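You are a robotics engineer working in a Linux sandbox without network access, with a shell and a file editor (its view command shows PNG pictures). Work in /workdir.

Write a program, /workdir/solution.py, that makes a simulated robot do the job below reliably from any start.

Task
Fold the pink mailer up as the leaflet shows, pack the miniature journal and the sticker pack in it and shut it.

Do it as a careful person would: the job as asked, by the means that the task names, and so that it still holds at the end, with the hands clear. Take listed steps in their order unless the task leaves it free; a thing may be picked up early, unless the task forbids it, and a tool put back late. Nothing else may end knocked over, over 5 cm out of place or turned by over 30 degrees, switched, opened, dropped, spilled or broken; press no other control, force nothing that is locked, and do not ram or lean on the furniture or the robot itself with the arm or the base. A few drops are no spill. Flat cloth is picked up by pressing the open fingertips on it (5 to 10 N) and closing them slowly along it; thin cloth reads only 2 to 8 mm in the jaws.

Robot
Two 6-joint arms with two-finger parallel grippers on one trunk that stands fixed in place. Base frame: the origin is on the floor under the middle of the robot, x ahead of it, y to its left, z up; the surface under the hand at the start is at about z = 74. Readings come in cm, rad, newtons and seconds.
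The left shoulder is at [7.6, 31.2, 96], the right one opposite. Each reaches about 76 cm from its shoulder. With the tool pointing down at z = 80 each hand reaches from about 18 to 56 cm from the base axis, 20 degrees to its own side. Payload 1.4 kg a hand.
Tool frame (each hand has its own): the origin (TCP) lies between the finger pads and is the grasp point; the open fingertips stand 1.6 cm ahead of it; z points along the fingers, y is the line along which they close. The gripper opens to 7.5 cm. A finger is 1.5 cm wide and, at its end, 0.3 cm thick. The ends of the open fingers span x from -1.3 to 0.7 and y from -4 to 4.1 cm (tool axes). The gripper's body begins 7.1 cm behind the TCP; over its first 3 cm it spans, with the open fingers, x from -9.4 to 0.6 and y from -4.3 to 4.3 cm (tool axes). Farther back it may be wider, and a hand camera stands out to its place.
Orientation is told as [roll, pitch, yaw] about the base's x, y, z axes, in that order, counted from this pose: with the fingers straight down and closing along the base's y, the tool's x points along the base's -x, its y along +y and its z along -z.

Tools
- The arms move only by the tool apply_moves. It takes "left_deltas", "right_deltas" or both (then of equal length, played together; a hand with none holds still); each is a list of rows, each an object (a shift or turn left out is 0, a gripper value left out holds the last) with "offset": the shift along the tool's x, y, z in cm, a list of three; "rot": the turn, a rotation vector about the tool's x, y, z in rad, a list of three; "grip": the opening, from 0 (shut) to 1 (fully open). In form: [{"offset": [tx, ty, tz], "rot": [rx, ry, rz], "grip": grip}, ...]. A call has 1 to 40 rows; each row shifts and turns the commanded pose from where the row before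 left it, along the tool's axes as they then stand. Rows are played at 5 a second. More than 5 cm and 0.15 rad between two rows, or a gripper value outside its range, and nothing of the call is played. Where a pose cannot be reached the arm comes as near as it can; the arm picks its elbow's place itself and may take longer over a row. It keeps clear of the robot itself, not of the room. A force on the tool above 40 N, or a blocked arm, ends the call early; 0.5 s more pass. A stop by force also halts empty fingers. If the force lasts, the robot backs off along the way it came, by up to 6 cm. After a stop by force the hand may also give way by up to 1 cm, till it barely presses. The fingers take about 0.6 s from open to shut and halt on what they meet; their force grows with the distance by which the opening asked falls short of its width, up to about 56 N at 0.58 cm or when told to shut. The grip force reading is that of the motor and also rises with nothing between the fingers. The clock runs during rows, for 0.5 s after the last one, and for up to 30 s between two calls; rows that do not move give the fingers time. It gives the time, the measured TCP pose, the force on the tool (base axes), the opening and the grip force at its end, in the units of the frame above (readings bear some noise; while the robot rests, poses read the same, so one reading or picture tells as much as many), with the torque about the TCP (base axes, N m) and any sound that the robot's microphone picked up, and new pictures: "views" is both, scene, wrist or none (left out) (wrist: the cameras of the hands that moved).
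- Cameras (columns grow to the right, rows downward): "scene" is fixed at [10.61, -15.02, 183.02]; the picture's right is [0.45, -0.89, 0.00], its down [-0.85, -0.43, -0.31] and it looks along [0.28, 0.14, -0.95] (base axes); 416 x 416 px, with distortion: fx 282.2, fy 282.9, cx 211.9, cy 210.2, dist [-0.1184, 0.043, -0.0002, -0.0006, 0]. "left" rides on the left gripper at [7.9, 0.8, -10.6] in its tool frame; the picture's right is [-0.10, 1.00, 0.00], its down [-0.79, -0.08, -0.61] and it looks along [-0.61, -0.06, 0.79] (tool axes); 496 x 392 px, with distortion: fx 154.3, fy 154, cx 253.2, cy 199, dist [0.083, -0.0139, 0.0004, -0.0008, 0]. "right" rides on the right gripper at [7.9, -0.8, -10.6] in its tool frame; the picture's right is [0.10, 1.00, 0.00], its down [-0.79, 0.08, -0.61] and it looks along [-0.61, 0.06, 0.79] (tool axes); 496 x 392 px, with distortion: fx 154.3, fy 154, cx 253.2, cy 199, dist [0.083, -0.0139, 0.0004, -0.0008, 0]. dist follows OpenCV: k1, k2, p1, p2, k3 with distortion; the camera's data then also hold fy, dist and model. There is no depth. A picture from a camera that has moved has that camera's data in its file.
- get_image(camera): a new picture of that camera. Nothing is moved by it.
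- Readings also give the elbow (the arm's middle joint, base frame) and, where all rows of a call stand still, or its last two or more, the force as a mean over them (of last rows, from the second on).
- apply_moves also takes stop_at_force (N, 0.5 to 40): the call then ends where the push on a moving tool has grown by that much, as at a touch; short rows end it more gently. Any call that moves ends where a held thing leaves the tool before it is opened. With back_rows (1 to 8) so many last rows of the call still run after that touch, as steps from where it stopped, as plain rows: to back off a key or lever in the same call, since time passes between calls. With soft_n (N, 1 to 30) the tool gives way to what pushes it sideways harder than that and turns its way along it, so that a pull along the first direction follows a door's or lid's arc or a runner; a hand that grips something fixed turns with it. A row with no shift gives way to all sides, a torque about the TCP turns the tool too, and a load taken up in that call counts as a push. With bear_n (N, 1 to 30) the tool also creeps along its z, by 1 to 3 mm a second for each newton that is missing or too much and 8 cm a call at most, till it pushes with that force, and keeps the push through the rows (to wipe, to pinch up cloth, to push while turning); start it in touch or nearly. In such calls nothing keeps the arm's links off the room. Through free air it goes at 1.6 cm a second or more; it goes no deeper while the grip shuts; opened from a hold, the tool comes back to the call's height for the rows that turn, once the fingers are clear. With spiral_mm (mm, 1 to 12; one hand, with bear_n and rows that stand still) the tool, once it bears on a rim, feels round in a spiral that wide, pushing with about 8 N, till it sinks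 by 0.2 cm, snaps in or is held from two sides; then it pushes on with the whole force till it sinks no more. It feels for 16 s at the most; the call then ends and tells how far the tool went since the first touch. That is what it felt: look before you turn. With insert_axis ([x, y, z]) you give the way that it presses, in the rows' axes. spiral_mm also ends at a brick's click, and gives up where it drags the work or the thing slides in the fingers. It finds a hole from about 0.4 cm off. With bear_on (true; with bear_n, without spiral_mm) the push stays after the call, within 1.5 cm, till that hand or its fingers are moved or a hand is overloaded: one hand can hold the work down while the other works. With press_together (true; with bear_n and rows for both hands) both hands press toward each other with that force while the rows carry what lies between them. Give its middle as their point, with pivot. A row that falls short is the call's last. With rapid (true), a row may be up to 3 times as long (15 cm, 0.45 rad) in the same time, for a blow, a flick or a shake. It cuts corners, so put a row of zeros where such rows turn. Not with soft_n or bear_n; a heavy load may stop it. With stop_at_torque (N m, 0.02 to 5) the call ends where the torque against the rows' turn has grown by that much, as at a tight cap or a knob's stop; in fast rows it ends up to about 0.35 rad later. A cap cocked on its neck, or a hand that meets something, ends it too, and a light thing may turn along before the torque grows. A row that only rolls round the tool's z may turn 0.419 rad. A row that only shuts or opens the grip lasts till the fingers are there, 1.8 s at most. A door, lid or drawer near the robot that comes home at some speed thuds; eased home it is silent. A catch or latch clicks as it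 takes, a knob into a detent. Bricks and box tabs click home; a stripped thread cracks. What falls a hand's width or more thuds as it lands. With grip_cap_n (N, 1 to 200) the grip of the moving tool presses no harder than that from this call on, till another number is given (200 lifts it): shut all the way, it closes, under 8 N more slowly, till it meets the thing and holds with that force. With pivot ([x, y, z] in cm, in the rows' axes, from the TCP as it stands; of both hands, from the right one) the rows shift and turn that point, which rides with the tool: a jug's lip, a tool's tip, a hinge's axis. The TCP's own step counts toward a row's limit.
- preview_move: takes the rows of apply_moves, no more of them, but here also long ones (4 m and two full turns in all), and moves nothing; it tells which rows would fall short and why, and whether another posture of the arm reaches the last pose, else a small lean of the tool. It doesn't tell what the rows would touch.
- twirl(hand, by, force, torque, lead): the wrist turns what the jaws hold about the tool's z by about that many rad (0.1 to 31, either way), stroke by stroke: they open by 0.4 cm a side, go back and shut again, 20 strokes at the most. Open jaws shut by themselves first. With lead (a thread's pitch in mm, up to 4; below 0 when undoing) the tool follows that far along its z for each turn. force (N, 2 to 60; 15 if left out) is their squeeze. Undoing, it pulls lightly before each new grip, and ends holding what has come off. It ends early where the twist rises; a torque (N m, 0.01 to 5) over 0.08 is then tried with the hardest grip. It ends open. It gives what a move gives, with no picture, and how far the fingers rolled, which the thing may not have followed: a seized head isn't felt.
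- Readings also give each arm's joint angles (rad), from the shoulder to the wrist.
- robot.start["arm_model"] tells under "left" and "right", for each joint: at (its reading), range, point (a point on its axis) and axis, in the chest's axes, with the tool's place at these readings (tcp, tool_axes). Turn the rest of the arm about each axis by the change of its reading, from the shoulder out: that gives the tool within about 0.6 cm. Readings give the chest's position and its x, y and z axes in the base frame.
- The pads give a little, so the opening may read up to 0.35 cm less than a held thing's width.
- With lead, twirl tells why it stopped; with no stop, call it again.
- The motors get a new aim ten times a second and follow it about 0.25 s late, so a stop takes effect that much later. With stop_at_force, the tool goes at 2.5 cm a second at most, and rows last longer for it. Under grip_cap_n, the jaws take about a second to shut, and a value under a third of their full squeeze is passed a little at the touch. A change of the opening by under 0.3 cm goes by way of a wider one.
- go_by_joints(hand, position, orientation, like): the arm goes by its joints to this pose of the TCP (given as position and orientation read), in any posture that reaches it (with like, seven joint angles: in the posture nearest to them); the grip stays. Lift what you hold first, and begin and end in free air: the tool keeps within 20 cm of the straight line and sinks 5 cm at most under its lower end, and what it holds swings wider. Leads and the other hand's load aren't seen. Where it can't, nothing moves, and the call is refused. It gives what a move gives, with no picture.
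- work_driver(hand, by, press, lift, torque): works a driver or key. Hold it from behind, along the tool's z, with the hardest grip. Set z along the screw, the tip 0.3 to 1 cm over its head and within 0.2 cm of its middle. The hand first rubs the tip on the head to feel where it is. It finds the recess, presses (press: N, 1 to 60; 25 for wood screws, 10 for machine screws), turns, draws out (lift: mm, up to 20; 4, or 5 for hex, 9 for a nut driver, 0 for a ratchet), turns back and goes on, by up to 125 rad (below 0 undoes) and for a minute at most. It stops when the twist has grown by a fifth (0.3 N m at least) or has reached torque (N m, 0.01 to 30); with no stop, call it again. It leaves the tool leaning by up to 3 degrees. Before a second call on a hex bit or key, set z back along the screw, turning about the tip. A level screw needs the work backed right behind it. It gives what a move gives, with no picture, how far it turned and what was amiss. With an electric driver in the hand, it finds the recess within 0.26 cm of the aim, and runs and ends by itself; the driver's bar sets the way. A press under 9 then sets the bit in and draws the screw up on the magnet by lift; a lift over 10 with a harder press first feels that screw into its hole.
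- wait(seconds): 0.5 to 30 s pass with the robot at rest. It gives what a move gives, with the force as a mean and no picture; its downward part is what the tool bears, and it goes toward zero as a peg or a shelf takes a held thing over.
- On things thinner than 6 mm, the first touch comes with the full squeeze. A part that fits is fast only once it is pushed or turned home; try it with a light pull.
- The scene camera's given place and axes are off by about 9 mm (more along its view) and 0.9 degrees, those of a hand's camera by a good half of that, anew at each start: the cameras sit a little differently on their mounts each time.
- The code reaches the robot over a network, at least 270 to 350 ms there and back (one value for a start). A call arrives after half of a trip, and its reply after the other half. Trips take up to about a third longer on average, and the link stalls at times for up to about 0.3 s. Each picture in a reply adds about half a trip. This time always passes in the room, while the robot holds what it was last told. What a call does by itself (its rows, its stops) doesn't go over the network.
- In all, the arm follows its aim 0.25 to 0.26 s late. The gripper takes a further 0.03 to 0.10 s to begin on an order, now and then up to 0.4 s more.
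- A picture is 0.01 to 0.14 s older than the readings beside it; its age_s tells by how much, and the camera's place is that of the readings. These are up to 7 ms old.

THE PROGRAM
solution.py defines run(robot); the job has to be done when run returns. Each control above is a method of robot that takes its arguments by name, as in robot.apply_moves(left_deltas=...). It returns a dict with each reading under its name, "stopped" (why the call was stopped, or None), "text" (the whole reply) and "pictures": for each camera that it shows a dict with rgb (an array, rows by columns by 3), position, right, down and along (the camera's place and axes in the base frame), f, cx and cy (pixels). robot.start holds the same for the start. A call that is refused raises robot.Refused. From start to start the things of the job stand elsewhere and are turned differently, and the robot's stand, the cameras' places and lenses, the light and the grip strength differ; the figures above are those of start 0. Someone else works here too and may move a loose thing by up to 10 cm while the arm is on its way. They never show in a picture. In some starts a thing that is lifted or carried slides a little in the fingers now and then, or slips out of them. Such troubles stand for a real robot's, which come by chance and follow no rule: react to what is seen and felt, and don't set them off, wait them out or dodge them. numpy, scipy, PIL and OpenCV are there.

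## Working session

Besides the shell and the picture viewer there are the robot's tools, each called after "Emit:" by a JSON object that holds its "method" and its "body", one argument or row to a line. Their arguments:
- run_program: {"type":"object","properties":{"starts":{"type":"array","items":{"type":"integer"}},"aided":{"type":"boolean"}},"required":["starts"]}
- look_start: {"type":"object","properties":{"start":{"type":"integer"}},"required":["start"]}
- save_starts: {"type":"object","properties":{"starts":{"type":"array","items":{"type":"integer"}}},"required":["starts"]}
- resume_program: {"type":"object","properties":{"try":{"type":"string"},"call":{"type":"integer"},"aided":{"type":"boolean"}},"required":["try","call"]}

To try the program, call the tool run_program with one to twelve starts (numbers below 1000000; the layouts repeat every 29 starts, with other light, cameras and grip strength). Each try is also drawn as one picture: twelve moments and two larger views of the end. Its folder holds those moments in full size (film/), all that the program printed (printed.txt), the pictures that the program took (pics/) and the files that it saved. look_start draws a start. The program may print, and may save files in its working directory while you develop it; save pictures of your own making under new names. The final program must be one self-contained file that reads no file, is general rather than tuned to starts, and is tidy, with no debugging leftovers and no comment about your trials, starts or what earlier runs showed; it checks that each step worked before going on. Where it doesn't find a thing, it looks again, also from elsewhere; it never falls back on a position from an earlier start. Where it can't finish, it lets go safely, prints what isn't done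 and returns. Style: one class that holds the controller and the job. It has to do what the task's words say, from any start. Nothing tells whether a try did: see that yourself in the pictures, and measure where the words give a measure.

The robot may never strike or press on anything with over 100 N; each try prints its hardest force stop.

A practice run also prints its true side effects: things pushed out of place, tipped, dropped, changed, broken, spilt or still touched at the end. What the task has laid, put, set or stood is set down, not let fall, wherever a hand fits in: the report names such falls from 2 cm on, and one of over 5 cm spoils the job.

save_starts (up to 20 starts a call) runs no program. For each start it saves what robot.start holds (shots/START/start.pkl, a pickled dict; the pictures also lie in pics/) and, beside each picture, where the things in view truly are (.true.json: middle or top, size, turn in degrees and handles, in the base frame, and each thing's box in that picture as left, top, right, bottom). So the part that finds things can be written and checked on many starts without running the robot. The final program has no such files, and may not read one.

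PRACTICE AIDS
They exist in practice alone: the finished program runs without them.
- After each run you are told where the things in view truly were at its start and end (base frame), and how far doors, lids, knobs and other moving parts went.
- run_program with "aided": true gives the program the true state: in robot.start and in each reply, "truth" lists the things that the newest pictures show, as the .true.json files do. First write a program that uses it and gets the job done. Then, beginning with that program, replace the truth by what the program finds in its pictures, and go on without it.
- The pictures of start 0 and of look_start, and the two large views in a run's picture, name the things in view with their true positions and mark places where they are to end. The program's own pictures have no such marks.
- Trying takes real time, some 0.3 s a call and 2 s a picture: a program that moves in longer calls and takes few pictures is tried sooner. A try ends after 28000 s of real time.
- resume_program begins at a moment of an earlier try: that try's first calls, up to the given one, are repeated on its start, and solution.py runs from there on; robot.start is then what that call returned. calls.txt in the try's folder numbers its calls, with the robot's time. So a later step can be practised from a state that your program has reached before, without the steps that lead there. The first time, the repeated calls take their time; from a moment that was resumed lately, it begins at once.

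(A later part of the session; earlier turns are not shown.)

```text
        """Plays rows of (motor angles, opening, force) for one or both hands."""
        count, done = max(map(len, tracks.values())), 0
        while done < count or any(self.behind[hand] for hand in tracks):
            rows, first = {hand + "_deltas": [] for hand in tracks}, done
            for _ in range(40):
                if done < count or any(self.behind[hand] for hand in tracks):
                    for hand, track in tracks.items():
                        this, following = track[min(done, len(track) - 1)], track[min(done + 1, len(track) - 1)]
                        rows[hand + "_deltas"].append(self.row(hand, this[0] + JOINT_LAG * (following[0] - this[0]), *this[1:]))
                    done += 1
            self.now = self.robot.apply_moves(**rows, **options)
            self.sounds += re.findall("click|thud", str(self.now.get("heard")))
            reason = self.now["stopped"] or "".join(f"{key}: {value}" for key, value in self.now.items() if "out of reach" in key)
            if reason:
                idle = {hand: [(self.aim[hand], self.opening[hand], self.force[hand])] for hand in HANDS if hand not in tracks}
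                for hand in HANDS if self.now["stopped"] else tracks:
                    self.aim[hand], self.behind[hand], self.force[hand] = self.joints(hand), False, np.zeros(3)
                    self.sent[hand] = self.forward(hand, self.aim[hand])[:2]
                if "left the tool" not in reason or self.carrying:
                    for hand in idle if self.now["stopped"] else tracks:
                        self.anchor(hand)
                    raise Trouble(f"a move ended early ({reason})")
                tracks, done = {**tracks, **idle}, min(first + int(re.search(r"row (\d+)", reason)[1]), count - 1)

    def lead(self, hand):
        """How far the motors must be told beyond their aim, against friction, weight and play."""
        load = self.gravity(hand, self.aim[hand])
        scale, bias = self.servo[hand].T
        drag = (JOINT_DRAG + JOINT_DRAG_PER_LOAD * np.abs(load)) * scale - self.state[ARM[hand]][12:18]
        push = self.force[hand] @ self.forward(hand, self.aim[hand])[2][:3] / 100 / JOINT_STIFFNESS
        return drag * self.heading[hand] + JOINT_BIAS_PER_LOAD * load + bias + self.trim[hand] + push

    def learn_servo(self, hand):
        """Refines each joint's friction and bias by what a move through free air has left."""
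        drag = (JOINT_DRAG + JOINT_DRAG_PER_LOAD * np.abs(self.gravity(hand, self.aim[hand]))) * self.heading[hand]
        for j in np.flatnonzero(np.abs(self.heading[hand]) > 0.99):
            h, cov = np.array([drag[j], 1]), self.servo_cov[hand][j] + np.diag([0, 0.0004 ** 2])
            gain = cov @ h / (h @ cov @ h + JOINT_SCATTER[j] ** 2)
            self.servo[hand][j] += gain * np.clip(self.joint_miss(hand)[j] + self.trim[hand][j], -0.015, 0.015)
< truncated lines 335-399 >
...hand, stop in stops.items()}, **options)
        for hand in stops:
            self.learn_servo(hand)

    def grip(self, hand, opening, **options):
        self.play({hand: [(self.aim[hand], opening, self.force[hand])] * 2}, **options)

    def settle(self, *hands, tolerance=0.15):
        """Takes out what the joints' friction has left of a move."""
        for _ in range(4):
            late = {}
            for hand in hands:
                miss = self.joint_miss(hand)
                if np.linalg.norm(self.aimed(hand)[0] - self.where(hand)[0]) > tolerance:
                    back = (miss * self.heading[hand] < 0.9 * np.abs(miss)) & (np.abs(miss) > 0.004)
                    self.heading[hand] = np.where(back, np.sign(miss), self.heading[hand])
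                    self.trim[hand] = np.where(back, 0, np.clip(self.trim[hand] + miss, -0.025, 0.025))
                    late[hand] = [(self.aim[hand], self.opening[hand], self.force[hand])]
            if not late:
                return
            self.play(late)

    # ---------------------------------------------------------------- mailer model

    def build_blank(self):
        """Points along the panels' edges, and a map that tells the panel at each spot of the blank."""
        self.panel_map = np.full((920, 1000), -1, np.int8)
        points, tangents, owners = [], [], []
        for index, (_, _, _, outline) in enumerate(PANELS.values()):
            cv2.fillPoly(self.panel_map, [np.round((outline + [25, 15]) * 20).astype(np.int32)], index)
            for a, b in zip(outline, np.roll(outline, -1, 0)):
                count = int(np.linalg.norm(b - a) / 0.55)
                for i in range(count):
                    points.append([*(a + (b - a) * (i + 0.5) / count), 0.1])
                    tangents.append([*unit(b - a), 0])
                    owners.append(index)
        self.edge_points, self.edge_tangents, self.edge_owners = map(np.array, (points, tangents, owners))
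        self.hangs_on = np.eye(len(NAMES), dtype=bool)
        for index, (parent, *_) in enumerate(PANELS.values()):
            if parent:
                self.hangs_on[index] |= self.hangs_on[NAMES.index(parent)]

    def box_pose(self, state=None):
        box = (self.state if state is None else state)[BOX]
        return box[:3].copy(), turn([box[3], box[4], 0]) @ turn([0, 0, box[5]])

    def panel_poses(self, state=None):
        state = self.state if state is None else state
        poses = [self.box_pose(state)]
        for (parent, point, axis, _), angle in zip(list(PANELS.values())[1:], state[FOLDS]):
            (t, R), fold = poses[NAMES.index(parent)], turn(axis * angle)
            poses.append((t + R @ (point - fold @ point), R @ fold))
        return np.array([pose[0] for pose in poses]), np.array([pose[1] for pose in poses])

    def at(self, place, R, opening=None, force=(0, 0, 0)):
        """A hand's stop, given in the mailer's frame, in the base frame."""
        origin, axes = self.box_pose()
        return Stop(origin + axes @ place, axes @ R, opening, axes @ force)

    def in_box(self, pose):
        origin, axes = self.box_pose()
        return axes.T @ (pose[0] - origin), axes.T @ pose[1]

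    def fold(self, name):
        return np.degrees(self.state[FOLDS][NAMES.index(name) - 1])

    def expect(self, name, degrees, spread):
        self.doubt(FOLDS.start + NAMES.index(name) - 1, np.radians(spread), np.radians(degrees))

    def doubt(self, index, spread, value=None):
        """Forgets what was known of one term of the state."""
        self.cov[index, :] = self.cov[:, index] = 0
        self.cov[index, index] = spread ** 2
        if value is not None:
            self.state[index] = value

    def may_have_slid(self, distance):
        for index, spread in ((0, distance), (1, distance), (5, distance / 12)):
            self.cov[BOX.start + index, BOX.start + index] += spread ** 2

    def first_hit(self, poses, eye, rays):
        """The panel that each ray meets first (-1 for none), and at what multiple of the ray."""
        nearest, panel = np.full(len(rays), np.inf), np.full(len(rays), -1)
        for index, (t, R) in enumerate(zip(*poses)):
            start, along = (eye - t) @ R - [0, 0, 0.1], rays @ R
            reach = -start[2] / np.where(np.abs(along[:, 2]) < 1e-9, 1e-9, along[:, 2])
            cell = np.clip((start[:2] + reach[:, None] * along[:, :2] + [25, 15]) * 20 + 0.5, 0, [999, 919]).astype(int)
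            hit = (self.panel_map[cell[:, 1], cell[:, 0]] == index) & (reach > 0) & (reach < nearest)
            nearest[hit], panel[hit] = reach[hit], index
        return panel, nearest

    # ---------------------------------------------------------------- cameras

    def given_mount(self, hand):
        picture, (tip, R) = self.now["pictures"][hand], self.read_pose(hand)
        place, axes = self.given_camera(picture)
        return R.T @ (place - tip), R.T @ axes

    @staticmethod
    def given_camera(picture):
        axes = np.column_stack([picture["right"], picture["down"], picture["along"]])
        return np.array(picture["position"]), Rotation.from_matrix(axes).as_matrix()

    def snap(self, hand):
        """A picture from a hand's camera, with the arm's posture."""
        picture = dict(self.robot.get_image(camera=hand)["pictures"][hand])
        place, axes = self.given_camera(picture)
        R = axes @ self.told_mount[hand][1].T
        q = self.solve(hand, (place - R @ self.told_mount[hand][0], R), self.joints(hand))
        picture.update(hand=hand, q=self.joints(hand) if q is None else q, heading=self.heading[hand].copy(), width=self.width(hand))
        return picture

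    def camera(self, picture, state=None):
        state, hand = self.state if state is None else state, picture["hand"]
        tip, R, _, _ = self.true_forward(hand, picture["q"], state[ARM[hand]], picture["heading"])
        tip, R = tip + state[SLACK][:3], turn(state[SLACK][3:]) @ R
        return tip + R @ self.mount[hand][0], R @ self.mount[hand][1]

    def pinkness(self, rgb, camera):
        magenta, warmth = chroma(rgb)
        warmth = warmth - self.card_warmth[camera]
        return np.clip((magenta - 0.15 * np.maximum(warmth, 0) - 0.04) / 0.26, 0, 1) * np.clip(2.8 + 10 * warmth, 0, 1)

    @staticmethod
    def edge_normals(picture, camera, points, tangents, outward):
        pixels, seen = project(picture, camera, points)
        along = project(picture, camera, points + 0.02 * tangents)[0] - pixels
        out = project(picture, camera, points + 0.02 * outward)[0] - pixels
        normals = unit(along[:, ::-1] * [1, -1])
        return pixels, normals * np.sign((normals * out).sum(1))[:, None], seen

    def finger_edges(self, width):
        points, tangents, outward = [], [], []
        for side in (1, -1):
            for a, b in zip(FINGER_OUTLINE, FINGER_OUTLINE[1:]):
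                for share in np.linspace(0.12, 0.88, 10):
                    points.append((a + (b - a) * share + [0, width / 2, 0]) * [1, side, 1])
                    tangents.append(unit(b - a) * [1, side, 1])
                    outward.append([0, side, 0])
        if width < 0.1:
            points, tangents, outward = points + [FINGER_OUTLINE[0] * [1, 0, 1]] * 3, tangents + [[0, 1, 0]] * 3, outward + [[0, 0, 1]] * 3
        return np.array(points), np.array(tangents), np.array(outward)

    def fit_mount(self, hand, pictures):
        """Places a hand's camera by where its pictures show the fingers."""
        place, axes = self.mount[hand]
        edges = [self.finger_edges(picture["width"]) for picture in pictures]
        reds = [np.log(cv2.GaussianBlur(picture["rgb"][..., 0].astype(np.float32), (0, 0), 0.7) + 10) for picture in pictures]
        shifts = np.mgrid[-1:1.01:0.125, -1.5:1.51:0.125, -3:3.01:0.25].reshape(3, -1).T @ axes.T
        score = 0
        for picture, red, edge in zip(pictures, reds, edges):
            normals = self.edge_normals(picture, (place, axes), *edge)[1]
            pixels = project(picture, (place, axes), edge[0] - shifts[:, None])[0]
            score += np.minimum(sample(red, pixels + 1.5 * normals) - sample(red, pixels - 1.5 * normals), 0.7).sum(1)
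        x = np.r_[shifts[np.argmax(score)], 0, 0, 0]

        def mounted(x):
            return turn(0.006 * x[3:]) @ (place + x[:3]), turn(0.006 * x[3:]) @ axes

        def misses(x):
            return np.concatenate([((project(picture, mounted(x), points)[0] - found) * normals).sum(1)
                                   for picture, points, found, normals in matches] + [x[3:]])

        for _ in range(3):
            matches, offsets = [], np.arange(-3, 3.1, 0.5)
            for picture, edge in zip(pictures, edges):
                pixels, normals, _ = self.edge_normals(picture, mounted(x), *edge)
                profile = sample(picture["rgb"][..., 0], pixels[:, None] + offsets[:, None] * normals[:, None])
                rise = np.maximum(np.diff(profile, axis=1), 0) ** 2
                found = pixels + normals * (rise @ (offsets[:-1] + 0.25) / (rise.sum(1) + 1e-6))[:, None]
                clear = profile[:, -1] - profile[:, 0] > 15
                matches.append((picture, edge[0][clear], found[clear], normals[clear]))
            x = least_squares(misses, x, loss="cauchy", f_scale=0.4).x
        self.mount[hand] = mounted(x)
        return np.median(np.abs(misses(x)))

    # ---------------------------------------------------------------- tracking the mailer

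    def edge_geometry(self, state, eye):
        """The edge points as the outline of card of some thickness, with their tangents and outward directions."""
        poses = self.panel_poses(state)
        t, R = poses[0][self.edge_owners], poses[1][self.edge_owners]
        points = np.einsum("nij,nj->ni", R, self.edge_points) + t
        tangents = np.einsum("nij,nj->ni", R, self.edge_tangents)
        outward = unit(np.cross(tangents, points - eye))
        outward *= np.sign((outward * np.cross(tangents, R[:, :, 2])).sum(1))[:, None]
        points += outward * np.abs((outward * R[:, :, 2]).sum(1))[:, None] * CARD / 2
        return poses, points, tangents, outward

    def match_edges(self, picture, state, reach):
        """Finds, within reach pixels of where the model puts it, the outline of the card."""
        camera = self.camera(picture, state)
        poses, points, tangents, outward = self.edge_geometry(state, camera[0])
        pixels, normals, seen = self.edge_normals(picture, camera, points, tangents, outward)
        rays = points - camera[0]
        pixel = np.linalg.norm(rays, axis=1, keepdims=True) / picture["f"]
        for gap in (1.0, 3.5):
            seen &= self.first_hit(poses, camera[0], rays + gap * pixel * outward)[0] < 0
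        seen &= self.first_hit(poses, camera[0], rays - (CARD / 2 + 2 * pixel) * outward)[0] >= 0
        index = np.flatnonzero(seen)
        if len(index) == 0:
            return index, pixels[index], normals[index], index
        offsets = np.arange(-reach - 3, reach + 3.01, 0.5)
        colours = sample(picture["rgb"], pixels[index, None] + offsets[:, None] * normals[index, None])
        pink = self.pinkness(colours, picture["hand"])
        drop = (pink[:, :-12] + pink[:, 2:-10] + pink[:, 4:-8] - pink[:, 8:-4] - pink[:, 10:-2] - pink[:, 12:]) / 3
        best, each = np.argmax(drop - 0.25 * np.abs(offsets[6:-6]) / reach, 1), np.arange(len(index))
        window = colours[each[:, None], best[:, None] + np.arange(13)]
        inside, outside = window[:, :2].mean(1), window[:, -2:].mean(1)
        hidden = (chroma(outside)[1] < self.card_warmth[picture["hand"]] + 0.12) & (outside[:, 0] < 0.55 * inside[:, 0])
        contrast = inside - outside * ((inside * outside).sum(1) / ((outside ** 2).sum(1) + 1))[:, None]
        share = ((window - outside[:, None]) * contrast[:, None]).sum(2) / (((inside - outside) * contrast).sum(1)[:, None] + 1e-3)
        found = pixels[index] + normals[index] * (offsets[best] + 0.5 * np.clip(share, -0.2, 1.2).sum(1) - 0.25)[:, None]
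        good = (drop[each, best] > 0.45) & ~hidden
        return index[good], found[good], normals[index][good], index

    def edge_jacobian(self, picture, state, index, normals):
        """Pixels of the edge points, and how they move along their normals with each term of the state."""
        hand, camera = picture["hand"], self.camera(picture, state)
        poses, points, _, _ = self.edge_geometry(state, camera[0])
        points = points[index]
        pixels = project(picture, camera, points)[0]
        pull = np.column_stack([((project(picture, camera, points + 0.01 * axis)[0] - pixels) * normals).sum(1) * 100
                                for axis in np.eye(3)])
        H = np.zeros((len(index), len(state)))
        H[:, BOX] = np.hstack([pull, np.cross(points - poses[0][0], pull)])
        for k, (_, point, axis, _) in enumerate(PANELS.values()):
            if k:
                swing = np.cross(poses[1][k] @ axis, points - poses[0][k] - poses[1][k] @ point)
                H[:, FOLDS.start + k - 1] = (swing * pull).sum(1) * self.hangs_on[self.edge_owners[index], k]
        tip, _, jacobian, frames = self.true_forward(hand, picture["q"], state[ARM[hand]], picture["heading"])
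        H[:, SLACK] = -np.hstack([pull, np.cross(points - tip, pull)])
        twists = [np.block([[R, np.cross(R.T, tip - point).T], [np.zeros((3, 3)), R]]) for point, R in frames]
        H[:, ARM[hand]] = H[:, SLACK] @ np.hstack([jacobian, jacobian * self.gravity(hand, picture["q"]),
                                                   jacobian * picture["heading"], *twists])
        return pixels, H

    def track(self, picture, reaches=(12, 7, 4, 3), need=0.4):
        """Refines arms, mailer and folds by one picture; tells what share of the outline was where it should be."""
        for index, spread in zip(range(SLACK.start, SLACK.stop), [0.07] * 3 + [0.003] * 3):
            self.doubt(index, spread, 0)
        state, identity = self.state.copy(), np.eye(len(self.state))
        for reach in reaches:
            index, found, normals, sought = self.match_edges(picture, state, reach)
            if len(index) < 12:
                return 0.0
            for scale in (reach, reach / 2, reach / 4):
                pixels, H = self.edge_jacobian(picture, state, index, normals)
                miss = ((found - pixels) * normals).sum(1)
                weighted = H.T / (1 + (miss / scale) ** 2) / max(1.2, reach / 3) ** 2
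                cov = np.linalg.solve(identity + self.cov @ weighted @ H, self.cov)
                state = self.state + cov @ weighted @ (miss + H @ (state - self.state))
        share = np.sum(np.abs(miss) < 1.5) / len(sought)
        picture.update(state=state.copy(), found=found[np.abs(miss) < 1.5])
        if share > need:
            self.state, self.cov = state, (cov + cov.T) / 2
            self.state[SLACK] = 0
        return share
```

```bash
cd /workdir; cat dev/job.py
```

```text
from core import *
import core

X, Y, Z = np.eye(3)
SIDE = {"left": -1, "right": 1}
OTHER = {"left": "right", "right": "left"}
TOUCH = 0.22


def sin(degrees):
    return np.sin(np.radians(degrees))


def cos(degrees):
    return np.cos(np.radians(degrees))


class Job(Core):
    def stop(self, hand, place, tilt, opening=0.0, force=(0, 0, 0), ground=False, finger=0):
        """A stop in the mailer's frame, with x towards the hand's own side.

        tilt: degrees by which the fingers point inwards and towards the lid, and by which the
        camera is swung from the front wall to the hand's own side.
        ground: the height is that of the lowest corner of the fingertips over what they touch.
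        """
        mirror, (inward, forward, spin, sweep) = np.array([SIDE[hand], 1, 1]), np.radians([*tilt, 0][:4])
        R = turn(X * forward) @ turn(Y * inward * SIDE[hand]) @ turn(Z * spin * SIDE[hand]) @ turn(X * sweep) @ tool_axes(-Z, -Y)
        lift = ground * (TOUCH + 0.5 * abs(R[2, 0]))
        return self.at(mirror * place + lift * Z + R[:, 1] * SIDE[hand] * finger * opening / 2, R, opening, mirror * force)

    def place_of(self, hand):
        return self.in_box(self.where(hand))[0] * [SIDE[hand], 1, 1]

    def press(self, hand, spot, tilt, force=12, shove=0, above=1.5):
        self.move(hand, self.stop(hand, [*spot, above], tilt, ground=True), step=2.5)
        self.move(hand, *[self.stop(hand, [*spot, z], tilt, 0, (Y * shove - Z * force) * share, True)
                          for z, share in ((0.3, 0), (CARD, 0), (CARD, 0.3), (CARD, 1))])

    def rise(self, hand, height):
        place, R = self.aimed(hand)
        self.move(hand, Stop(place, R), Stop(place + 0.5 * Z, R), Stop(np.r_[place[:2], self.state[BOX][2] + height], R), step=2.5)

    def scoop_side(self, hand, y=0.0, lean=6):
        """Trails a finger pad over the table against the side's edge and carries it up by friction."""
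        def at(depth, z, force=0 * Z):
            return self.stop(hand, [22.15 - depth, y, z], (lean, 0, 0), 6, force, True, 1)

        def arc(*angles):
            self.move(hand, *[at(10 - 10 * cos(a), 10 * sin(a), turn(Y * np.radians(-a)) @ [-min(3.5 + a / 6, 6.5), 0, min(a / 30, 1)])
                              for a in angles], step=0.5)
            return self.now[hand + "_finger_force"] > 0.45

        self.move(hand, at(-0.7, 2), step=2.5)
        self.move(hand, at(-0.7, 0.35), at(-0.7, 0.05), at(-0.7, 0, -1.5 * Z))
        self.move(hand, *[at(0, 0, -3.5 * X - down * Z) for down in (1, 0.5, 0)], step=0.25)
        self.move(hand, at(0, 0.4, -3.5 * X), step=0.1)
        held = arc(6, 12) and arc(20, 30) and (arc(38, 46) or True);self.tr()
        self.move(hand, at(-1.5, self.place_of(hand)[2]), step=2)
        return held

    def turned(self, stop, crease, degrees):
        """A stop turned about the front or back crease."""
        hinge = self.at([0, crease, 0.1], np.eye(3))
        R = turn(hinge.axes[:, 0] * np.radians(degrees))
        return Stop(hinge.place + R @ (stop.place - hinge.place), R @ stop.axes, stop.opening, R @ stop.force)

    def crank_front(self):
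        def at(x, z, opening):
            return self.stop("left", [x, 1, z], (55, 0, 0), opening, finger=1)

        self.move("left", at(25, 5, 3), step=2)
        self.move("left", at(23.5, 0.55, 3), at(20.1, 0.55, 3), at(19.6, 2, 3), at(19.4, 3, 1.5), at(19.4, 3, 0))
        self.grip("left", 0);self.st('left');self.tr()
        self.rise("right", 3)
        self.press("right", [3, -7.3], (35, 0, 0), 20)
        self.move("left", *[self.turned(at(19.4, 3, 0), -5.9, a) for a in (10, 20, 30, 42)]);self.st('left');self.tr()
        self.move("left", *[self.turned(at(19.4, 3, 0), -5.9, a) for a in (30, 22, 12)]);self.st('left');self.tr()
        self.move("left", *[self.turned(stop, -5.9, 12) for stop in (at(19.4, 3, 3), at(20, 1.2, 3), at(24.5, 1.2, 3))])

    def reaching(self, hand, place, tilt, *more, **options):
        """As stop, with the fingers pointing as much farther ahead as the arm needs."""
        for extra in range(0, 40, 4):
            stop = self.stop(hand, place, np.add(tilt, [0, extra, 0]), *more, **options)
            q = self.inverse(hand, stop, [0.5 * SIDE[hand], 0.6, 1.6, 0.6, 1.57, 0])
            if q is not None and q[2] > 0.45 and abs(q[4] - np.pi / 2) < 1.38:
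                break
        return stop

    def behind_lid(self, angle, moment=0.0):
        radius, inward = np.interp(angle, [110, 165], [13, 10]), np.interp(angle, [15, 30, 115, 160], [62, 68, 60, 40])
        R = turn(X * np.radians(angle))
        place = [6, 5.9, 0] + R @ [0, radius, -0.7]
        return self.reaching("left", place, (inward, 0, 0), 0, R @ Z * 100 * moment / radius)

    def before_front(self, angle, share=1.0, back=0.0):
        out, across = np.array([0, -cos(angle), sin(angle)]), np.array([0, sin(angle), cos(angle)])
        hook = np.interp(angle, [10, 70], [1, 0]) * (1.2 * out + [0, 0.2, -0.8] + 0.3 * across)
        place = [2.8, -5.9 - back, 0.1] + 4.7 * out - 0.3 * across + hook
        force = np.interp(angle, [10, 28, 90, 135], [0, 4, 4.8, 6]) * across - np.interp(angle, [30, 70], [4, 0]) * out
        return self.stop("left", place, (np.interp(angle, [10, 90], [12, 25]), np.interp(angle, [10, 100], [14, 30]), 90), 0, share * force)

    def dwell(self, seconds=6):
        self.now = self.robot.wait(seconds=seconds)

    def beside_ear(self, hand, end, angle, share=1.0, gap=0.0, up=0.0):
        """end: -1 for the front ear, 1 for the back ear."""
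        out, across = np.array([cos(angle), -end * sin(angle), 0]), np.array([-sin(angle), -end * cos(angle), 0])
        if end < 0:
            y, z, *tilt = blend(angle, {0: (-5.9, 2.6, 32, 25, -60), 100: (-5.9, 2.6, 32, 28, -60), 140: (-5.9, 2.6, 30, 20, -65)})
        else:
            y, z, *tilt = blend(angle, {0: (6.4, 2.8, 56, -3, 5), 40: (6.3, 2.8, 55, 5, 0), 60: (6.3, 3, 55, 20, -20),
                                        80: (6.3, 3.2, 55, 35, -40), 100: (6.3, 3.5, 56, 42, -45), 130: (6.5, 3.7, 53, 50, -58)})
        stop = self.stop(hand, [9.48, y, z + up] + 4.1 * out - gap * across, tilt, 0, 1.3 * share * across)
        return self.touching(stop, hand, across)

    def fold_ear(self, hand, end):
        self.swing({hand: self.stop(hand, [17.5, 0, 7], (40, 5, 0))})
        self.move(hand, self.stop(hand, [17.5, end * 8.5, 4 if end > 0 else 7], (40, 5, 0)),
                  self.beside_ear(hand, end, 0, 0, 1.5, 0 if end > 0 else 4.5), self.beside_ear(hand, end, 0, 0, 1.5), step=2.5)
        self.move(hand, *[self.beside_ear(hand, end, a, min(a / 30, 1)) for a in np.linspace(0, 143, 11)])
        self.dwell();self.tr()
        self.move(hand, *[self.beside_ear(hand, end, a, 0) for a in (135, 120, 105, 90, 75, 60)], self.stop(hand, [17.5, 0, 5], (45, 15, -15)), step=1.5)

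    def touching(self, stop, hand, push):
        """A stop drawn back so that the fingertips' rim, not their middle, meets the card."""
        push = self.box_pose()[1] @ (push * [SIDE[hand], 1, 1])
        return stop._replace(place=stop.place - push * (CARD / 2 + np.abs(push @ stop.axes) @ [0.55, 0.17, 0]))

    @staticmethod
    def on_side(outer, top, inner, along, off=0.0):
        """The x and z of a spot of the inner wall, with the side's three panels pointing at these angles."""
        angles, lengths = np.array([outer, top, inner, inner - 90]), np.array([5.9, 0.68, along, off])
        return np.array([9.82 + lengths @ cos(angles), 0.1 + lengths @ sin(angles)])

    def holding_side(self, hand, outer, top, inner, opening=0.0, along=3.0):
        x, z = self.on_side(outer, top, inner, along)
        return self.stop(hand, [x, -2.5, z], (90 - inner, 0, 0, 25), opening)

    def pinch_side(self, hand, y):
        def at(x, z, opening):
            return self.stop(hand, [x, y, z], (50, 0, 0, 25), opening, finger=1)

        self.move(hand, at(25, 5, 3.5), step=2.5)
        self.move(hand, at(23.5, 0.6, 3.5), at(20.1, 0.6, 3.5), at(19.4, 2, 3.5), at(18.9, 2.8, 1.5), at(18.9, 2.8, 0))
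        self.grip(hand, 0);self.st(hand);self.tr()
        return self.width(hand) > 0.08

    def hold_front(self, hand, x=5):
        def at(y, z, opening, force=0):
            return self.stop(hand, [x, y, z], (25, 0, 90), opening, -force * Z)

        top = -5.9 - 5.9 * cos(self.fold("front"))
        self.swing({hand: at(top, 11, 5)})
        self.move(hand, at(top, 2.6, 5), step=1.4)
        self.move(hand, at(top, 2.6, 3), at((top - 5.9) / 2, 2.6, 1.4), at(-5.9, 2.6, 0), step=0.2)
        self.grip(hand, 0)
        x = self.place_of(hand)[0]
        self.state[BOX][[0, 1, 5]] = 41, 0, -np.pi / 2
        self.move(hand, at(-5.9, 2.6, 0), step=0.5)
        self.settle(hand)
        self.move(hand, at(-5.9, 2.6, 0, 5), at(-5.9, 2.6, 0, 16))

    def on_ears(self, hand, x, z, opening, force=0):
        return self.stop(hand, [x, 0.5, z], (0, 0, 0, 35), opening, -force * Z)

    def hold_ears(self, hand):
        self.swing({hand: self.on_ears(hand, 10.4, 9, 5)})
        self.move(hand, self.on_ears(hand, 10.4, 1.7, 5), step=2)
        self.move(hand, self.on_ears(hand, 10.2, 1.7, 1), self.on_ears(hand, 9.5, 1.7, 0), step=0.2)
        self.grip(hand, 0);self.st(hand);self.tr()
        self.move(hand, self.on_ears(hand, 9.5, 1.7, 0, 8));self.st(hand);self.tr()

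    def press_ears(self, hand):
        self.grip(hand, 0, grip_cap_n=15);self.st(hand);self.tr()
        for z, f in ((1.5, 14), (1.2, 20), (0.9, 24)): self.move(hand, self.on_ears(hand, 9.5, z, 0, f), step=0.1);self.st(hand,z);self.tr()
        self.grip(hand, 0, grip_cap_n=200)
        self.move(hand, self.on_ears(hand, 9.5, self.place_of(hand)[2], 0, 14))

    def let_go(self, hand, opening=5, height=9):
        place, R = self.aimed(hand)
        self.move(hand, Stop(place, R), Stop(place, R, opening), Stop(place, R))
        self.move(hand, Stop(place + R[:, 2] * (self.state[BOX][2] + height - place[2]) / R[2, 2], R), step=2.5)

    def crease_side(self, hand):
        assert self.pinch_side(hand, -2.5)
        self.move(hand, *[self.holding_side(hand, *k) for k in ((5, 50, 55), (3, 75, 80), (2, 100, 106), (2, 108, 116))])
        self.dwell();self.st(hand);self.tr()
        self.move(hand, *[self.holding_side(hand, *k) for k in ((20, 110, 114), (35, 110, 114), (52, 110, 114))])
        self.dwell(4);self.st(hand);self.tr()
        self.move(hand, self.holding_side(hand, 30, 95, 95), self.holding_side(hand, 28, 92, 92, 3), self.holding_side(hand, 28, 92, 92, 3, 7.5));self.tr()

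    def stand_back(self, hand):
        def at(y):
            return self.reaching(hand, [18, y, 13], (58, 0, 0))

        self.move(hand, at(-1), at(12), self.behind_lid(58), step=2.5)
        self.move(hand, self.behind_lid(75), self.behind_lid(91));self.st(hand);self.tr()
        self.move(hand, self.behind_lid(70), at(11), at(0), step=2.5);self.tr()

    ROLL = [((20, 45, 45), None, 0.8), ((45, 74, 79), None, 0.8), ((70, 101, 107), (13.2, 6.8), 0.8),
            ((86, 118, 125), (11.7, 6.1), 1), ((88, 146, 156), (11, 5), 1.5), ((88, 170, 185), (10.6, 4.3), 2.5),
            ((88, 175, 200), (10.4, 4), 3), ((88, 175, 215), (10.3, 3.3), 3), ((89, 175, 232), (10.2, 2.6), 3),
            ((89, 175, 250), (10.1, 2), 3), ((90, 178, 266), (10, 1.6), 3)]

    def rolling(self, hand, angles, outer_tip, force):
        tip = self.on_side(*angles, 4.3, 0.2)
        stop = self.astride(hand, tip + [0.0057, -0.0082] if outer_tip is None else outer_tip, tip)
        push = force * np.array([-max(sin(angles[2]), 0), 0, cos(angles[2])])
        return stop._replace(force=self.stop(hand, 0 * Z, (0, 0, 0), 0, push).force)

    def roll_side(self, hand, under=None):
        def at(x, z):
            return self.stop(hand, [x, -1.5, z], (55, 0, 0, 20), ground=True)

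        self.move(hand, at(24, 6), at(23.5, 0.2), step=2.5)
        self.move(hand, at(20.6, 0.2), at(20, 1.5))
        if under: under()
        for a, b in ((0, 2), (2, 4), (4, 8), (8, 11)):
            self.move(hand, *[self.rolling(hand, *k) for k in self.ROLL[a:b]], step=0.6);self.st(hand,b);self.tr()

    def on_wall(self, hand, opening, force=0, y=3.3, z=1.7, sweep=52):
        return self.stop(hand, [9.48, y, z], (-2, 0, 0, sweep), opening, -force * Z)

    def seat_tabs(self, hand):
        self.move(hand, self.on_wall(hand, 1.6, 0, -1.5, 2, 28), self.on_wall(hand, 1.6), step=0.6)
        self.move(hand, self.on_wall(hand, 1.6, 14));self.st(hand);self.tr()
        self.sounds = []
        for _ in range(3):
            self.grip(hand, 0);self.tr()
            self.grip(hand, 0, grip_cap_n=3);self.tr()
            self.grip(hand, 1.6, grip_cap_n=200);self.st(hand);self.tr()
            if "click" in self.sounds:
                break
        self.move(hand, self.on_wall(hand, 1.6), self.on_wall(hand, 1.6, 0, 0, 2.5, 30), step=0.4)
        return "click" in self.sounds

    def clear_wing(self, hand):
        def at(x, y):
            return self.stop(hand, [x, y, 13], (20, 50, 0))

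        self.move(hand, at(15, 0), at(12.5, 2.5), step=2.5)
        self.move(hand, at(12.5, 9), at(12.5, 3));self.tr()
        self.move(hand, at(18, 0), step=2.5)

    def on_lid(self, lean, along, bend=0, beyond=0):
        """The y and z of a spot along the lid, or beyond it on the tuck flap, with the lid leaning forwards."""
        back = self.fold("back")
        return (np.array([5.9 + 5.9 * cos(back), 0.15 + 5.9 * sin(back)]) + along * np.array([-sin(lean), cos(lean)])
                + beyond * np.array([-sin(lean + bend), cos(lean + bend)]))

    def lean(self):
        return self.fold("back") + self.fold("lid") - 90

    def on_tuck(self, hand, lean, bend, opening=0.0, force=0, x=5.8, beyond=3.3):
        y, z = self.on_lid(lean, 11.45, bend, beyond)
        return self.stop(hand, [x, y, z], (45, max(lean + bend, 0), 90), opening, -force * Z)

    def hold_tuck(self, hand):
        pose = self.lean(), self.fold("tuck")
        self.swing({hand: self.stop(hand, [19, -1, 18], (25, 25, 60), 6)})
        self.move(hand, self.on_tuck(hand, *pose, 5, x=13, beyond=7), self.on_tuck(hand, *pose, 5), step=2)
        self.move(hand, self.on_tuck(hand, *pose, 2), self.on_tuck(hand, *pose))
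        self.grip(hand, 0);self.st(hand);self.tr()

    def crease_tuck(self, hand):
        self.expect("back", 84, 2)
        self.move(hand, *[self.on_tuck(hand, *pose) for pose in ((-8, 30), (-14, 60), (-20, 85), (-24, 103))]);self.st(hand);self.tr()
        self.dwell()
        self.move(hand, self.on_tuck(hand, -15, 80), self.on_tuck(hand, 0, 58));self.st(hand);self.tr()

    def steady_lid(self, hand):
        self.expect("back", 88, 2), self.expect("lid", 2, 4), self.expect("tuck", 58, 4)
        self.move(hand, self.on_tuck(hand, 0, 58), self.on_tuck(hand, 0, 58, 0, 6), step=0.5);self.st(hand);self.tr()

    def look(self, hand, slid):
        self.swing({hand: self.stop(hand, [15, -3, 12], (20, 10, 0))})
        self.may_have_slid(slid)
        self.track(self.snap(hand), (24, 12, 7, 4, 3));self.est();self.tr()

    def leave_tuck(self, hand):
        self.move(hand, self.on_tuck(hand, 0, 58), self.on_tuck(hand, 0, 58, 4), self.on_tuck(hand, 0, 58, 4))
        self.move(hand, self.on_tuck(hand, 0, 58, 4, x=12, beyond=7), self.on_tuck(hand, 0, 58, 4, x=18, beyond=7.5), step=2);self.tr()

    def beside_wing(self, hand, angle, share=1.0, gap=0.0, radius=4.0):
        out, across = np.array([cos(angle), -sin(angle), 0]), np.array([-sin(angle), -cos(angle), 0])
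        tilt = blend(angle, {0: (62, 0, 0), 40: (58, 15, -10), 70: (52, 40, -35), 100: (42, 58, -55), 140: (30, 60, -55)})
        place = [8.7, *self.on_lid(self.lean() + 2 * cos(angle), 6.8)] + radius * out - gap * across
        return self.touching(self.stop(hand, place, tilt, 0, 2.3 * share * across), hand, across)

    def fold_wing(self, hand):
        self.swing({hand: self.stop(hand, [20, 0, 14], (45, 5, 10))})
        self.move(hand, self.beside_wing(hand, 0, 0, 2.5, 8), self.beside_wing(hand, 0, 0, 2.5), step=2.5)
        for part in ((0, 15, 30, 45), (60, 75, 90), (105, 120, 135, 148, 160)):
            self.move(hand, *[self.beside_wing(hand, a, min(a / 30, 1)) for a in part]);self.st(hand);self.tr()
        self.dwell();self.tr()
        self.move(hand, *[self.beside_wing(hand, a, 0) for a in (150, 135, 120, 100, 80, 60)], self.stop(hand, [20, 0, 14], (45, 20, 0)), step=1.5);self.tr()
        self.expect(hand + " wing", 88, 10)

    def brace(self, hand, x=3.5, gap=0.0, force=0):
        stop = self.stop(hand, [x, 5.9 + 4 * cos(self.fold("back")) + gap, 4], (62, -8, 0), 0, -force * Y)
        return self.touching(stop, hand, -Y)

    def round_corner(self, hand, lean, bend, tilt, push=0.0, gap=0.0, off=0.0):
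        """One fingertip on the tuck flap, the other over the lid."""
        corner, jaws = self.on_lid(lean, 11.45), np.array([cos(tilt), sin(tilt)])
        normal, up = np.array([cos(lean + bend), sin(lean + bend)]), np.array([cos(lean), sin(lean)])
        tip = self.on_lid(lean, 11.45, bend, 3.5) + (0.2 + off) * normal
        opening = gap + max((corner - tip) @ jaws + 0.2, ((corner - tip) @ up + 0.2) / (jaws @ up))
        force = push * (-4 * normal + np.interp(bend, [80, 110], [0, 1.4]) * normal[::-1] * [-1, 1])
        return self.stop(hand, [-3, *(tip + jaws * opening / 2)], (25, tilt, 90), opening, [0, *force])

    def over_lid(self, hand, lean, tilt, force):
        y, z = self.on_lid(lean, 9.3, -90, 0.4)
        return self.stop(hand, [-3, y, z], (25, tilt, 90), 3.7, [0, -force * cos(lean), -force * sin(lean)], finger=1)

    def shut_lid(self):
        h = "right"
        self.move("left", self.stop("left", [21, 4, 9], (50, 0, 0)), self.brace("left", 17, 2.5), self.brace("left", gap=1.5), step=2)
        self.move("left", self.brace("left", gap=0.3), step=0.4)
        start = self.lean(), self.fold("tuck"), 20, 0
        above = self.round_corner(h, *start, 1.5, 0.8)
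        self.swing({h: self.stop(h, [17, 1, 22], (25, 25, 60), 5)})
        self.move(h, above._replace(place=above.place + 3 * Z), step=2)
        self.move(h, above, self.round_corner(h, *start, 1))
        for back, *pose in ((84, -4, 75, 20, 0.8, 0.5), (87, 5, 90, 20, 1, 0.3), (90, 22, 102, 25, 1), (90, 38, 112, 30, 1), (90, 52, 113, 36, 1), (90, 64, 110, 42, 1)):
            self.expect("back", back, 2)
            self.move_both({h: [self.round_corner(h, *pose)], "left": [self.brace("left", force=np.interp(pose[0], [0, 45], [0, 2.5]))]}, step=0.5);self.st(h,pose);self.tr()
        for pose in ((68, 25, 2), (73, 0, 2), (82, -3, 3), (90, -3, 7)):
            self.move(h, self.over_lid(h, *pose), step=0.5);self.st(h,pose);self.tr()
        self.move("left", self.brace("left"), self.brace("left", gap=1.5), self.brace("left", 17, 2.5), self.stop("left", [21, 4, 9], (50, 0, 0)), step=1.5)
        self.dwell();self.see('pressed')
        self.rise(h, 14);self.tr()

    def tipped(self, stop, hand, degrees):
        """A stop turned outwards about the floor's edge on the hand's side."""
        hinge = self.at([SIDE[hand] * 10, 0, 0], np.eye(3))
        R = turn(hinge.axes[:, 1] * np.radians(degrees) * SIDE[hand])
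        return Stop(hinge.place + R @ (stop.place - hinge.place), R @ stop.axes, stop.opening, stop.force)

    def astride(self, hand, outer_tip, inner_tip, y=-1.5):
        (x, z), (dx, dz) = np.add(outer_tip, inner_tip) / 2, np.subtract(inner_tip, outer_tip)
        return self.stop(hand, [x, y, z], (np.degrees(np.arctan2(dz, -dx)), 0, 0, 28), np.hypot(dx, dz))

    def outside_wall(self, hand, angle, gap=0.0, share=1.0):
        out, across = np.array([cos(angle), 0, sin(angle)]), np.array([-sin(angle), 0, cos(angle)])
        place = [9.82, -1.5, 0.1] + 4.4 * out - (gap + np.interp(angle, [20, 45], [0.9, 0.25])) * across
        return self.stop(hand, place, (52, 0, 0, 15), 0, 1.6 * share * across)


def blend(at, table):
    """Interpolates the rows of a table."""
    return [np.interp(at, list(table), column) for column in zip(*table.values())]
```

```bash
cd /workdir; cat dev/dbg.py; cat dev/ex.py; cat dev/X dev/L dev/V dev/C dev/T; cat solution.py
```

```text
"""Development wrapper: logs calls, pictures with model overlay, and checkpoints for resume."""
import os
os.environ['OMP_NUM_THREADS']='1';os.environ['OPENBLAS_NUM_THREADS']='1'
import pickle,time,traceback,numpy as np,cv2
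np.set_printoptions(precision=2,suppress=True,linewidth=200)
SH={'front wall':'F','back wall':'B','lid':'lid','tuck flap':'tuck'}
for s in ('left','right'):
    for a,b in (('front ear','fe'),('back ear','be'),('outer wall','o'),('wall top','t'),('inner wall','i'),('lid wing','w')): SH[s+' '+a]=s[0].upper()+b
FULL={'F':'front','B':'back','lid':'lid','tuck':'tuck',**{a[0].upper()+b:a+' '+c for a in ('left','right') for b,c in dict(fe='front ear',be='back ear',o='outer',t='top',i='inner',w='wing').items()}}
class Rob:
    def __init__(s,r):
        s.r=r;s.start=r.start;s.Refused=r.Refused;s.n=0;s.f=open('log.txt','w');s.truth={};s.calls=[];s.fresh={};s.note(r.start)
    def say(s,*a): print(f'[{s.n}]',*a,file=s.f,flush=True)
    def note(s,r):
        if r.get('pictures'):
            s.fresh={t['name']:t for t in r.get('truth') or []}
        else: s.fresh={t['name']:t for t in r.get('truth') or []}
        s.truth.update(s.fresh)
    def __getattr__(s,name):
        def f(**k):
            r=getattr(s.r,name)(**k);s.n+=1;s.note(r)
            s.calls.append((name,k,{a:b for a,b in r.items() if a not in('pictures','text')}))
            for l in r['text'].split('\n'):
                if l and not l.startswith(('time','left_','right_','chest','left joints','right joints','pictures','taken')): s.say('TEXT',l[:250])
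            return r
        return f
def wrap(M,Base):
    class Dbg(Base):
        def __init__(s,robot,ck=None):
            robot=Rob(robot);s.t0=time.time();os.makedirs('ov',exist_ok=True)
            if ck:
                d=pickle.load(open(ck,'rb'));robot.n=d.pop('_n');robot.start=d.pop('_start');now=robot.r.start
                Base.__init__(s,robot);s.__dict__.update(d)
                if 'left_position' in now: s.now=now
            else: Base.__init__(s,robot)
        def say(s,*a): s.robot.say(*a)
        def ck(s,name):
            d={k:v for k,v in s.__dict__.items() if k not in('robot','t0','look','panel_map','edge_points','edge_tangents','edge_owners')};d['_n']=s.robot.n;d['_start']=s.robot.start
            pickle.dump(d,open(f'ck_{name}.pkl','wb'));s.say('CK',name,'t',s.now['time'],'real',round(time.time()-s.t0))
        def tr(s,label=''):
            T=s.robot.fresh;m=T.get('pink mailer')
            s.say(label,'TRUE',(m['centre'],m['yaw'],m['tilt']) if m else '',' '.join(f"{b}={T['pink mailer '+a]['now']:.0f}" for a,b in SH.items() if 'pink mailer '+a in T and abs(T['pink mailer '+a]['now'])>2.4))
        def st(s,h,label=''):
            s.say(label,h[0],'at',s.in_box(s.where(h))[0],'err',s.in_box(s.where(h))[0]-s.in_box(s.aimed(h))[0],'felt',(s.box_pose()[1].T@s.felt(h)).round(1),'w',s.width(h),s.now[h+'_finger_force'])
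        def est(s): s.say('EST',s.state[M.BOX][:2],np.degrees(s.state[M.BOX][5]).round(1),' '.join(f'{k}={s.fold(n):.0f}' for k,n in FULL.items() if s.cov[M.FOLDS,M.FOLDS].diagonal()[M.NAMES.index(n)-1]>0))
        def overlay(s,p,label='',state=None):
            im=cv2.resize(p['rgb'][...,::-1],None,fx=2,fy=2,interpolation=cv2.INTER_CUBIC);im=(255*(im/255)**.75).astype(np.uint8)
            if state is not None:
                cam=s.camera(p,state);poses,P,_,_=s.edge_geometry(state,cam[0]);uv,ok=M.project(p,cam,P)
                ok&=s.first_hit(poses,cam[0],P-cam[0])[1]>.97
                for u in uv[ok]: cv2.circle(im,tuple(int(a) for a in u*2+1),1,(255,255,0),-1)
                for u in p.get('found',[]): cv2.circle(im,tuple(int(a) for a in u*2+1),2,(0,255,0),-1)
            if p['rgb'].shape[0]!=p['rgb'].shape[1]: im=cv2.rotate(im,cv2.ROTATE_180)
            cv2.imwrite(f"ov/{s.robot.n:04d}{p.get('hand','s')[0]}_{label}.jpg",im)
        def track(s,p,*a,**k):
            pre=(s.state.copy(),s.cov.copy(),dict(s.mount),dict(s.card_warmth))
            r=Base.track(s,p,*a,**k);s.overlay(p,'trk',p.get('state',s.state))
            pickle.dump((p,pre),open(f"ov/{s.robot.n:04d}.pkl",'wb'))
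            s.say('track',p['hand'][0],round(float(r),2),s.state[M.BOX][:3],np.degrees(s.state[M.BOX][3:]).round(1),'slack',p.get('state',s.state)[M.SLACK][:3]);return r
        def see(s,label,*cams):
            for c in cams or ('left','right'):
                p=s.snap(c) if c!='scene' else s.robot.get_image(camera=c)['pictures'][c];s.overlay(p,label)
            s.tr(label)
        def guard(s,f):
            try: f(s)
            except Exception as e: s.say('EXC',repr(e)[:300],[f'{f.name}:{f.lineno}' for f in traceback.extract_tb(e.__traceback__)][1:])
            pickle.dump(s.robot.calls,open('calls.pkl','wb'));s.say('END t',s.now['time'],'real',round(time.time()-s.t0))
    return Dbg
import dbg,core
from job import *
D=dbg.wrap(core,Job); A=np.array; rad=np.radians
def lean(deg,toward):
    t=unit(toward); return A([t[0]*np.sin(rad(deg)),t[1]*np.sin(rad(deg)),-np.cos(rad(deg))])
PARK={'left':Stop(A([30,38,96.]),tool_axes([.2,0,-1],[-1,0,0])),'right':Stop(A([30,-36,96.]),tool_axes([.2,0,-1],[-1,0,0]))}
def calib(s):
    m=s.robot.truth['pink mailer'];s.state[BOX]=[m['centre'][0]+.5,m['centre'][1]-.5,74,0,0,rad(m['yaw'])]
    s.swing(PARK); rng=np.random.default_rng(0)
    for h,sg in (('left',1),('right',-1)):
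        c=s.at([0,5,0],np.eye(3))[0];k=0
        az=np.arctan2(c[1]-30*sg,c[0]-6);d=A([np.cos(az),np.sin(az),0])
        s.swing({h:Stop(c-10*d+[0,0,7],tool_axes(lean(0,d),-d))});P=[]
        for w in (7.5,4,0): s.grip(h,w);P.append(s.snap(h))
        s.say('mount',s.fit_mount(h,P),s.mount[h][0]+TIP)
        s.track(P[-1],(30,20,12,7,4,3))
        while k<14:
            p=c+[rng.uniform(-14,8),rng.uniform(-6,22)*sg,rng.uniform(6,16)];az=np.arctan2(p[1]-30*sg,p[0]-6)
            R=turn([0,0,az])@turn([rng.uniform(-.7,.7),rng.uniform(-.9,.5),0])@turn([0,0,rng.uniform(-1.6,1.6)])@np.diag([-1.,1,-1])
            q=s.inverse(h,(p,R))
            if q is None or q[2]<.5: continue
            cam=p+R@s.mount[h][0];d=R@[-.3,0,.95];hit=cam+d*(74-cam[2])/d[2]
            if np.linalg.norm(hit-c)>13 or min(s.forward(h,s.aim[h]+(q-s.aim[h])*u)[0][2] for u in np.linspace(0,1,10))<78: continue
            s.swing({h:Stop(p,R)});s.track(s.snap(h),(30,20,12,7,4,3) if k<4 else (12,7,4,3));k+=1;s.st(h)
        s.swing({h:PARK[h]})
    s.cov[:120]=0;s.cov[:,:120]=0;s.tr();s.ck('cal')

def sync(s):
    m=s.robot.truth['pink mailer'];s.state[BOX][:2]=A(m['centre'][:2])+[.34,-.07];s.state[BOX][5]=rad(m['yaw']+.2)
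def ang(s,*n): return [s.robot.truth['pink mailer '+a]['now'] for b in n for a in dbg.SH if dbg.SH[a]==b]
def fing(p,R,w,out):
    "tip place that puts the pad of the finger on the `out` side at p"
    return A(p,float)-R[:,1]*np.sign(R[:,1]@out)*w/2

FULL={'F':'front','B':'back','lid':'lid','tuck':'tuck',**{a[0].upper()+b:a+' '+c for a in HANDS for b,c in dict(fe='front ear',be='back ear',o='outer',t='top',i='inner',w='wing').items()}}
def setf(s,sp=0,**k):
    for n,a in k.items(): s.expect(FULL[n],a,sp)
TRAY=dict(F=90,Lfe=90,Lbe=90,Rfe=90,Rbe=90,Lo=90,Lt=87,Li=93,Ro=90,Rt=87,Ri=93)
def est(s): s.say('EST',s.state[BOX][:2],np.degrees(s.state[BOX][5]).round(1),' '.join(f'{k}={s.fold(n):.0f}' for k,n in FULL.items() if s.cov[FOLDS,FOLDS].diagonal()[NAMES.index(n)-1]>0))

def cheat(s):
    "after each look, take the truth"
    old=s.look
    def look(*a,**k):
        old(*a,**k);sync(s)
        for a,b in dbg.SH.items():
            t=s.robot.fresh.get('pink mailer '+a)
            if t: s.state[FOLDS][NAMES.index(FULL[b])-1]=rad(t['now'])
    s.look=look
#!/usr/bin/env bash
# X run ck  (experiment body on stdin)
(echo "import sys; sys.path.insert(0,'/workdir/dev')
from ex import *"; cat; echo "def run(robot): D(robot,'/workdir/runs/$1/ck_$2.pkl').guard(exp)") > /workdir/solution.py
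#!/usr/bin/env bash
R=$(ls -dt /workdir/runs/*|head -1); echo $R; cat $R/log.txt | grep -v "${1:-^$}" | sed -E "s/ (F|Lbe|Lfe|Lo|Lt|Li|Rbe|Rfe|Ro|Rt|Ri)=(8[4-9]|9[0-5])\b//g" | cut -c1-420
#!/usr/bin/env bash
# V cols scale pattern...
R=$(ls -dt /workdir/runs/*|head -1); c=$1; s=$2; shift; shift; F=""
for p in "$@"; do F="$F $(ls $R/ov/$p*.jpg 2>/dev/null)"; done
python3 -c "import cv2,numpy;cv2.imwrite(\"/workdir/view/a.png\",numpy.zeros((8,8),numpy.uint8))"; [ -z "${F// /}" ] || python3 /workdir/dev/mont.py /workdir/view/a.png $c $s $F
#!/usr/bin/env python3
"C run ck hand [from to]: replies in the box frame"
import sys,pickle;sys.path.insert(0,'/workdir/dev')
from off import *
r,ck,h=sys.argv[1:4];d=pickle.load(open(f'/workdir/runs/{r}/ck_{ck}.pkl','rb'));f=Fake();f.start=d['_start'];s=Job(f);s.__dict__.update(d)
C=pickle.load(open(f'/workdir/runs/{r}/calls.pkl','rb'));a,b=map(int,sys.argv[4:6]) if len(sys.argv)>4 else (0,999)
for i,(n,k,o) in list(enumerate(C))[a:b]:
    if h+'_position' in o:
        s.now=o;p,R=s.in_box(s.where(h));print(i,n,[x[0]+str(len(k[x])) for x in k if 'deltas' in x],p,R[2],(s.box_pose()[1].T@o[h+'_contact_force']).round(),o[h+'_width'],o[h+'_finger_force'])
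#!/usr/bin/env python3
"T side run...: tab position"
import pickle,sys,numpy as np
sd=sys.argv[1]
for r in sys.argv[2:]:
  for i,(n,k,o) in enumerate(pickle.load(open(f'/workdir/runs/{r}/calls.pkl','rb'))):
    T={t['name'][12:]:t for t in o.get('truth') or []}
    try: a=[T[f'{sd} {n}']['now'] for n in('outer wall','wall top','inner wall')]
    except KeyError: continue
    c=np.radians(np.cumsum(a));L=np.array([5.9,.68,6.05])
    if c[2]>3: print(r[:3],i,a,'tab x %.3f z %.3f'%(9.82+L@np.cos(c),L@np.sin(c)),[T[n]['now'] if n in T else None for n in('front wall','back wall',sd+' front ear',sd+' back ear')],o.get(sd+'_width'),T[sd+' inner wall']['pivot'],T[sd+' inner wall']['centre'],T[sd+' inner wall']['handles'])
import sys; sys.path.insert(0,'/workdir/dev')
from ex import *
def exp(s):
    setf(s,2,B=84,lid=1,tuck=59)
    s.shut_lid();s.ck('shut');setf(s,3,B=90,lid=88,tuck=90,Lw=90,Rw=90);s.look('right',1);s.dwell(20);s.look('left',1)
def run(robot): D(robot,'/workdir/runs/075_start1/ck_wings.pkl').guard(exp)
```

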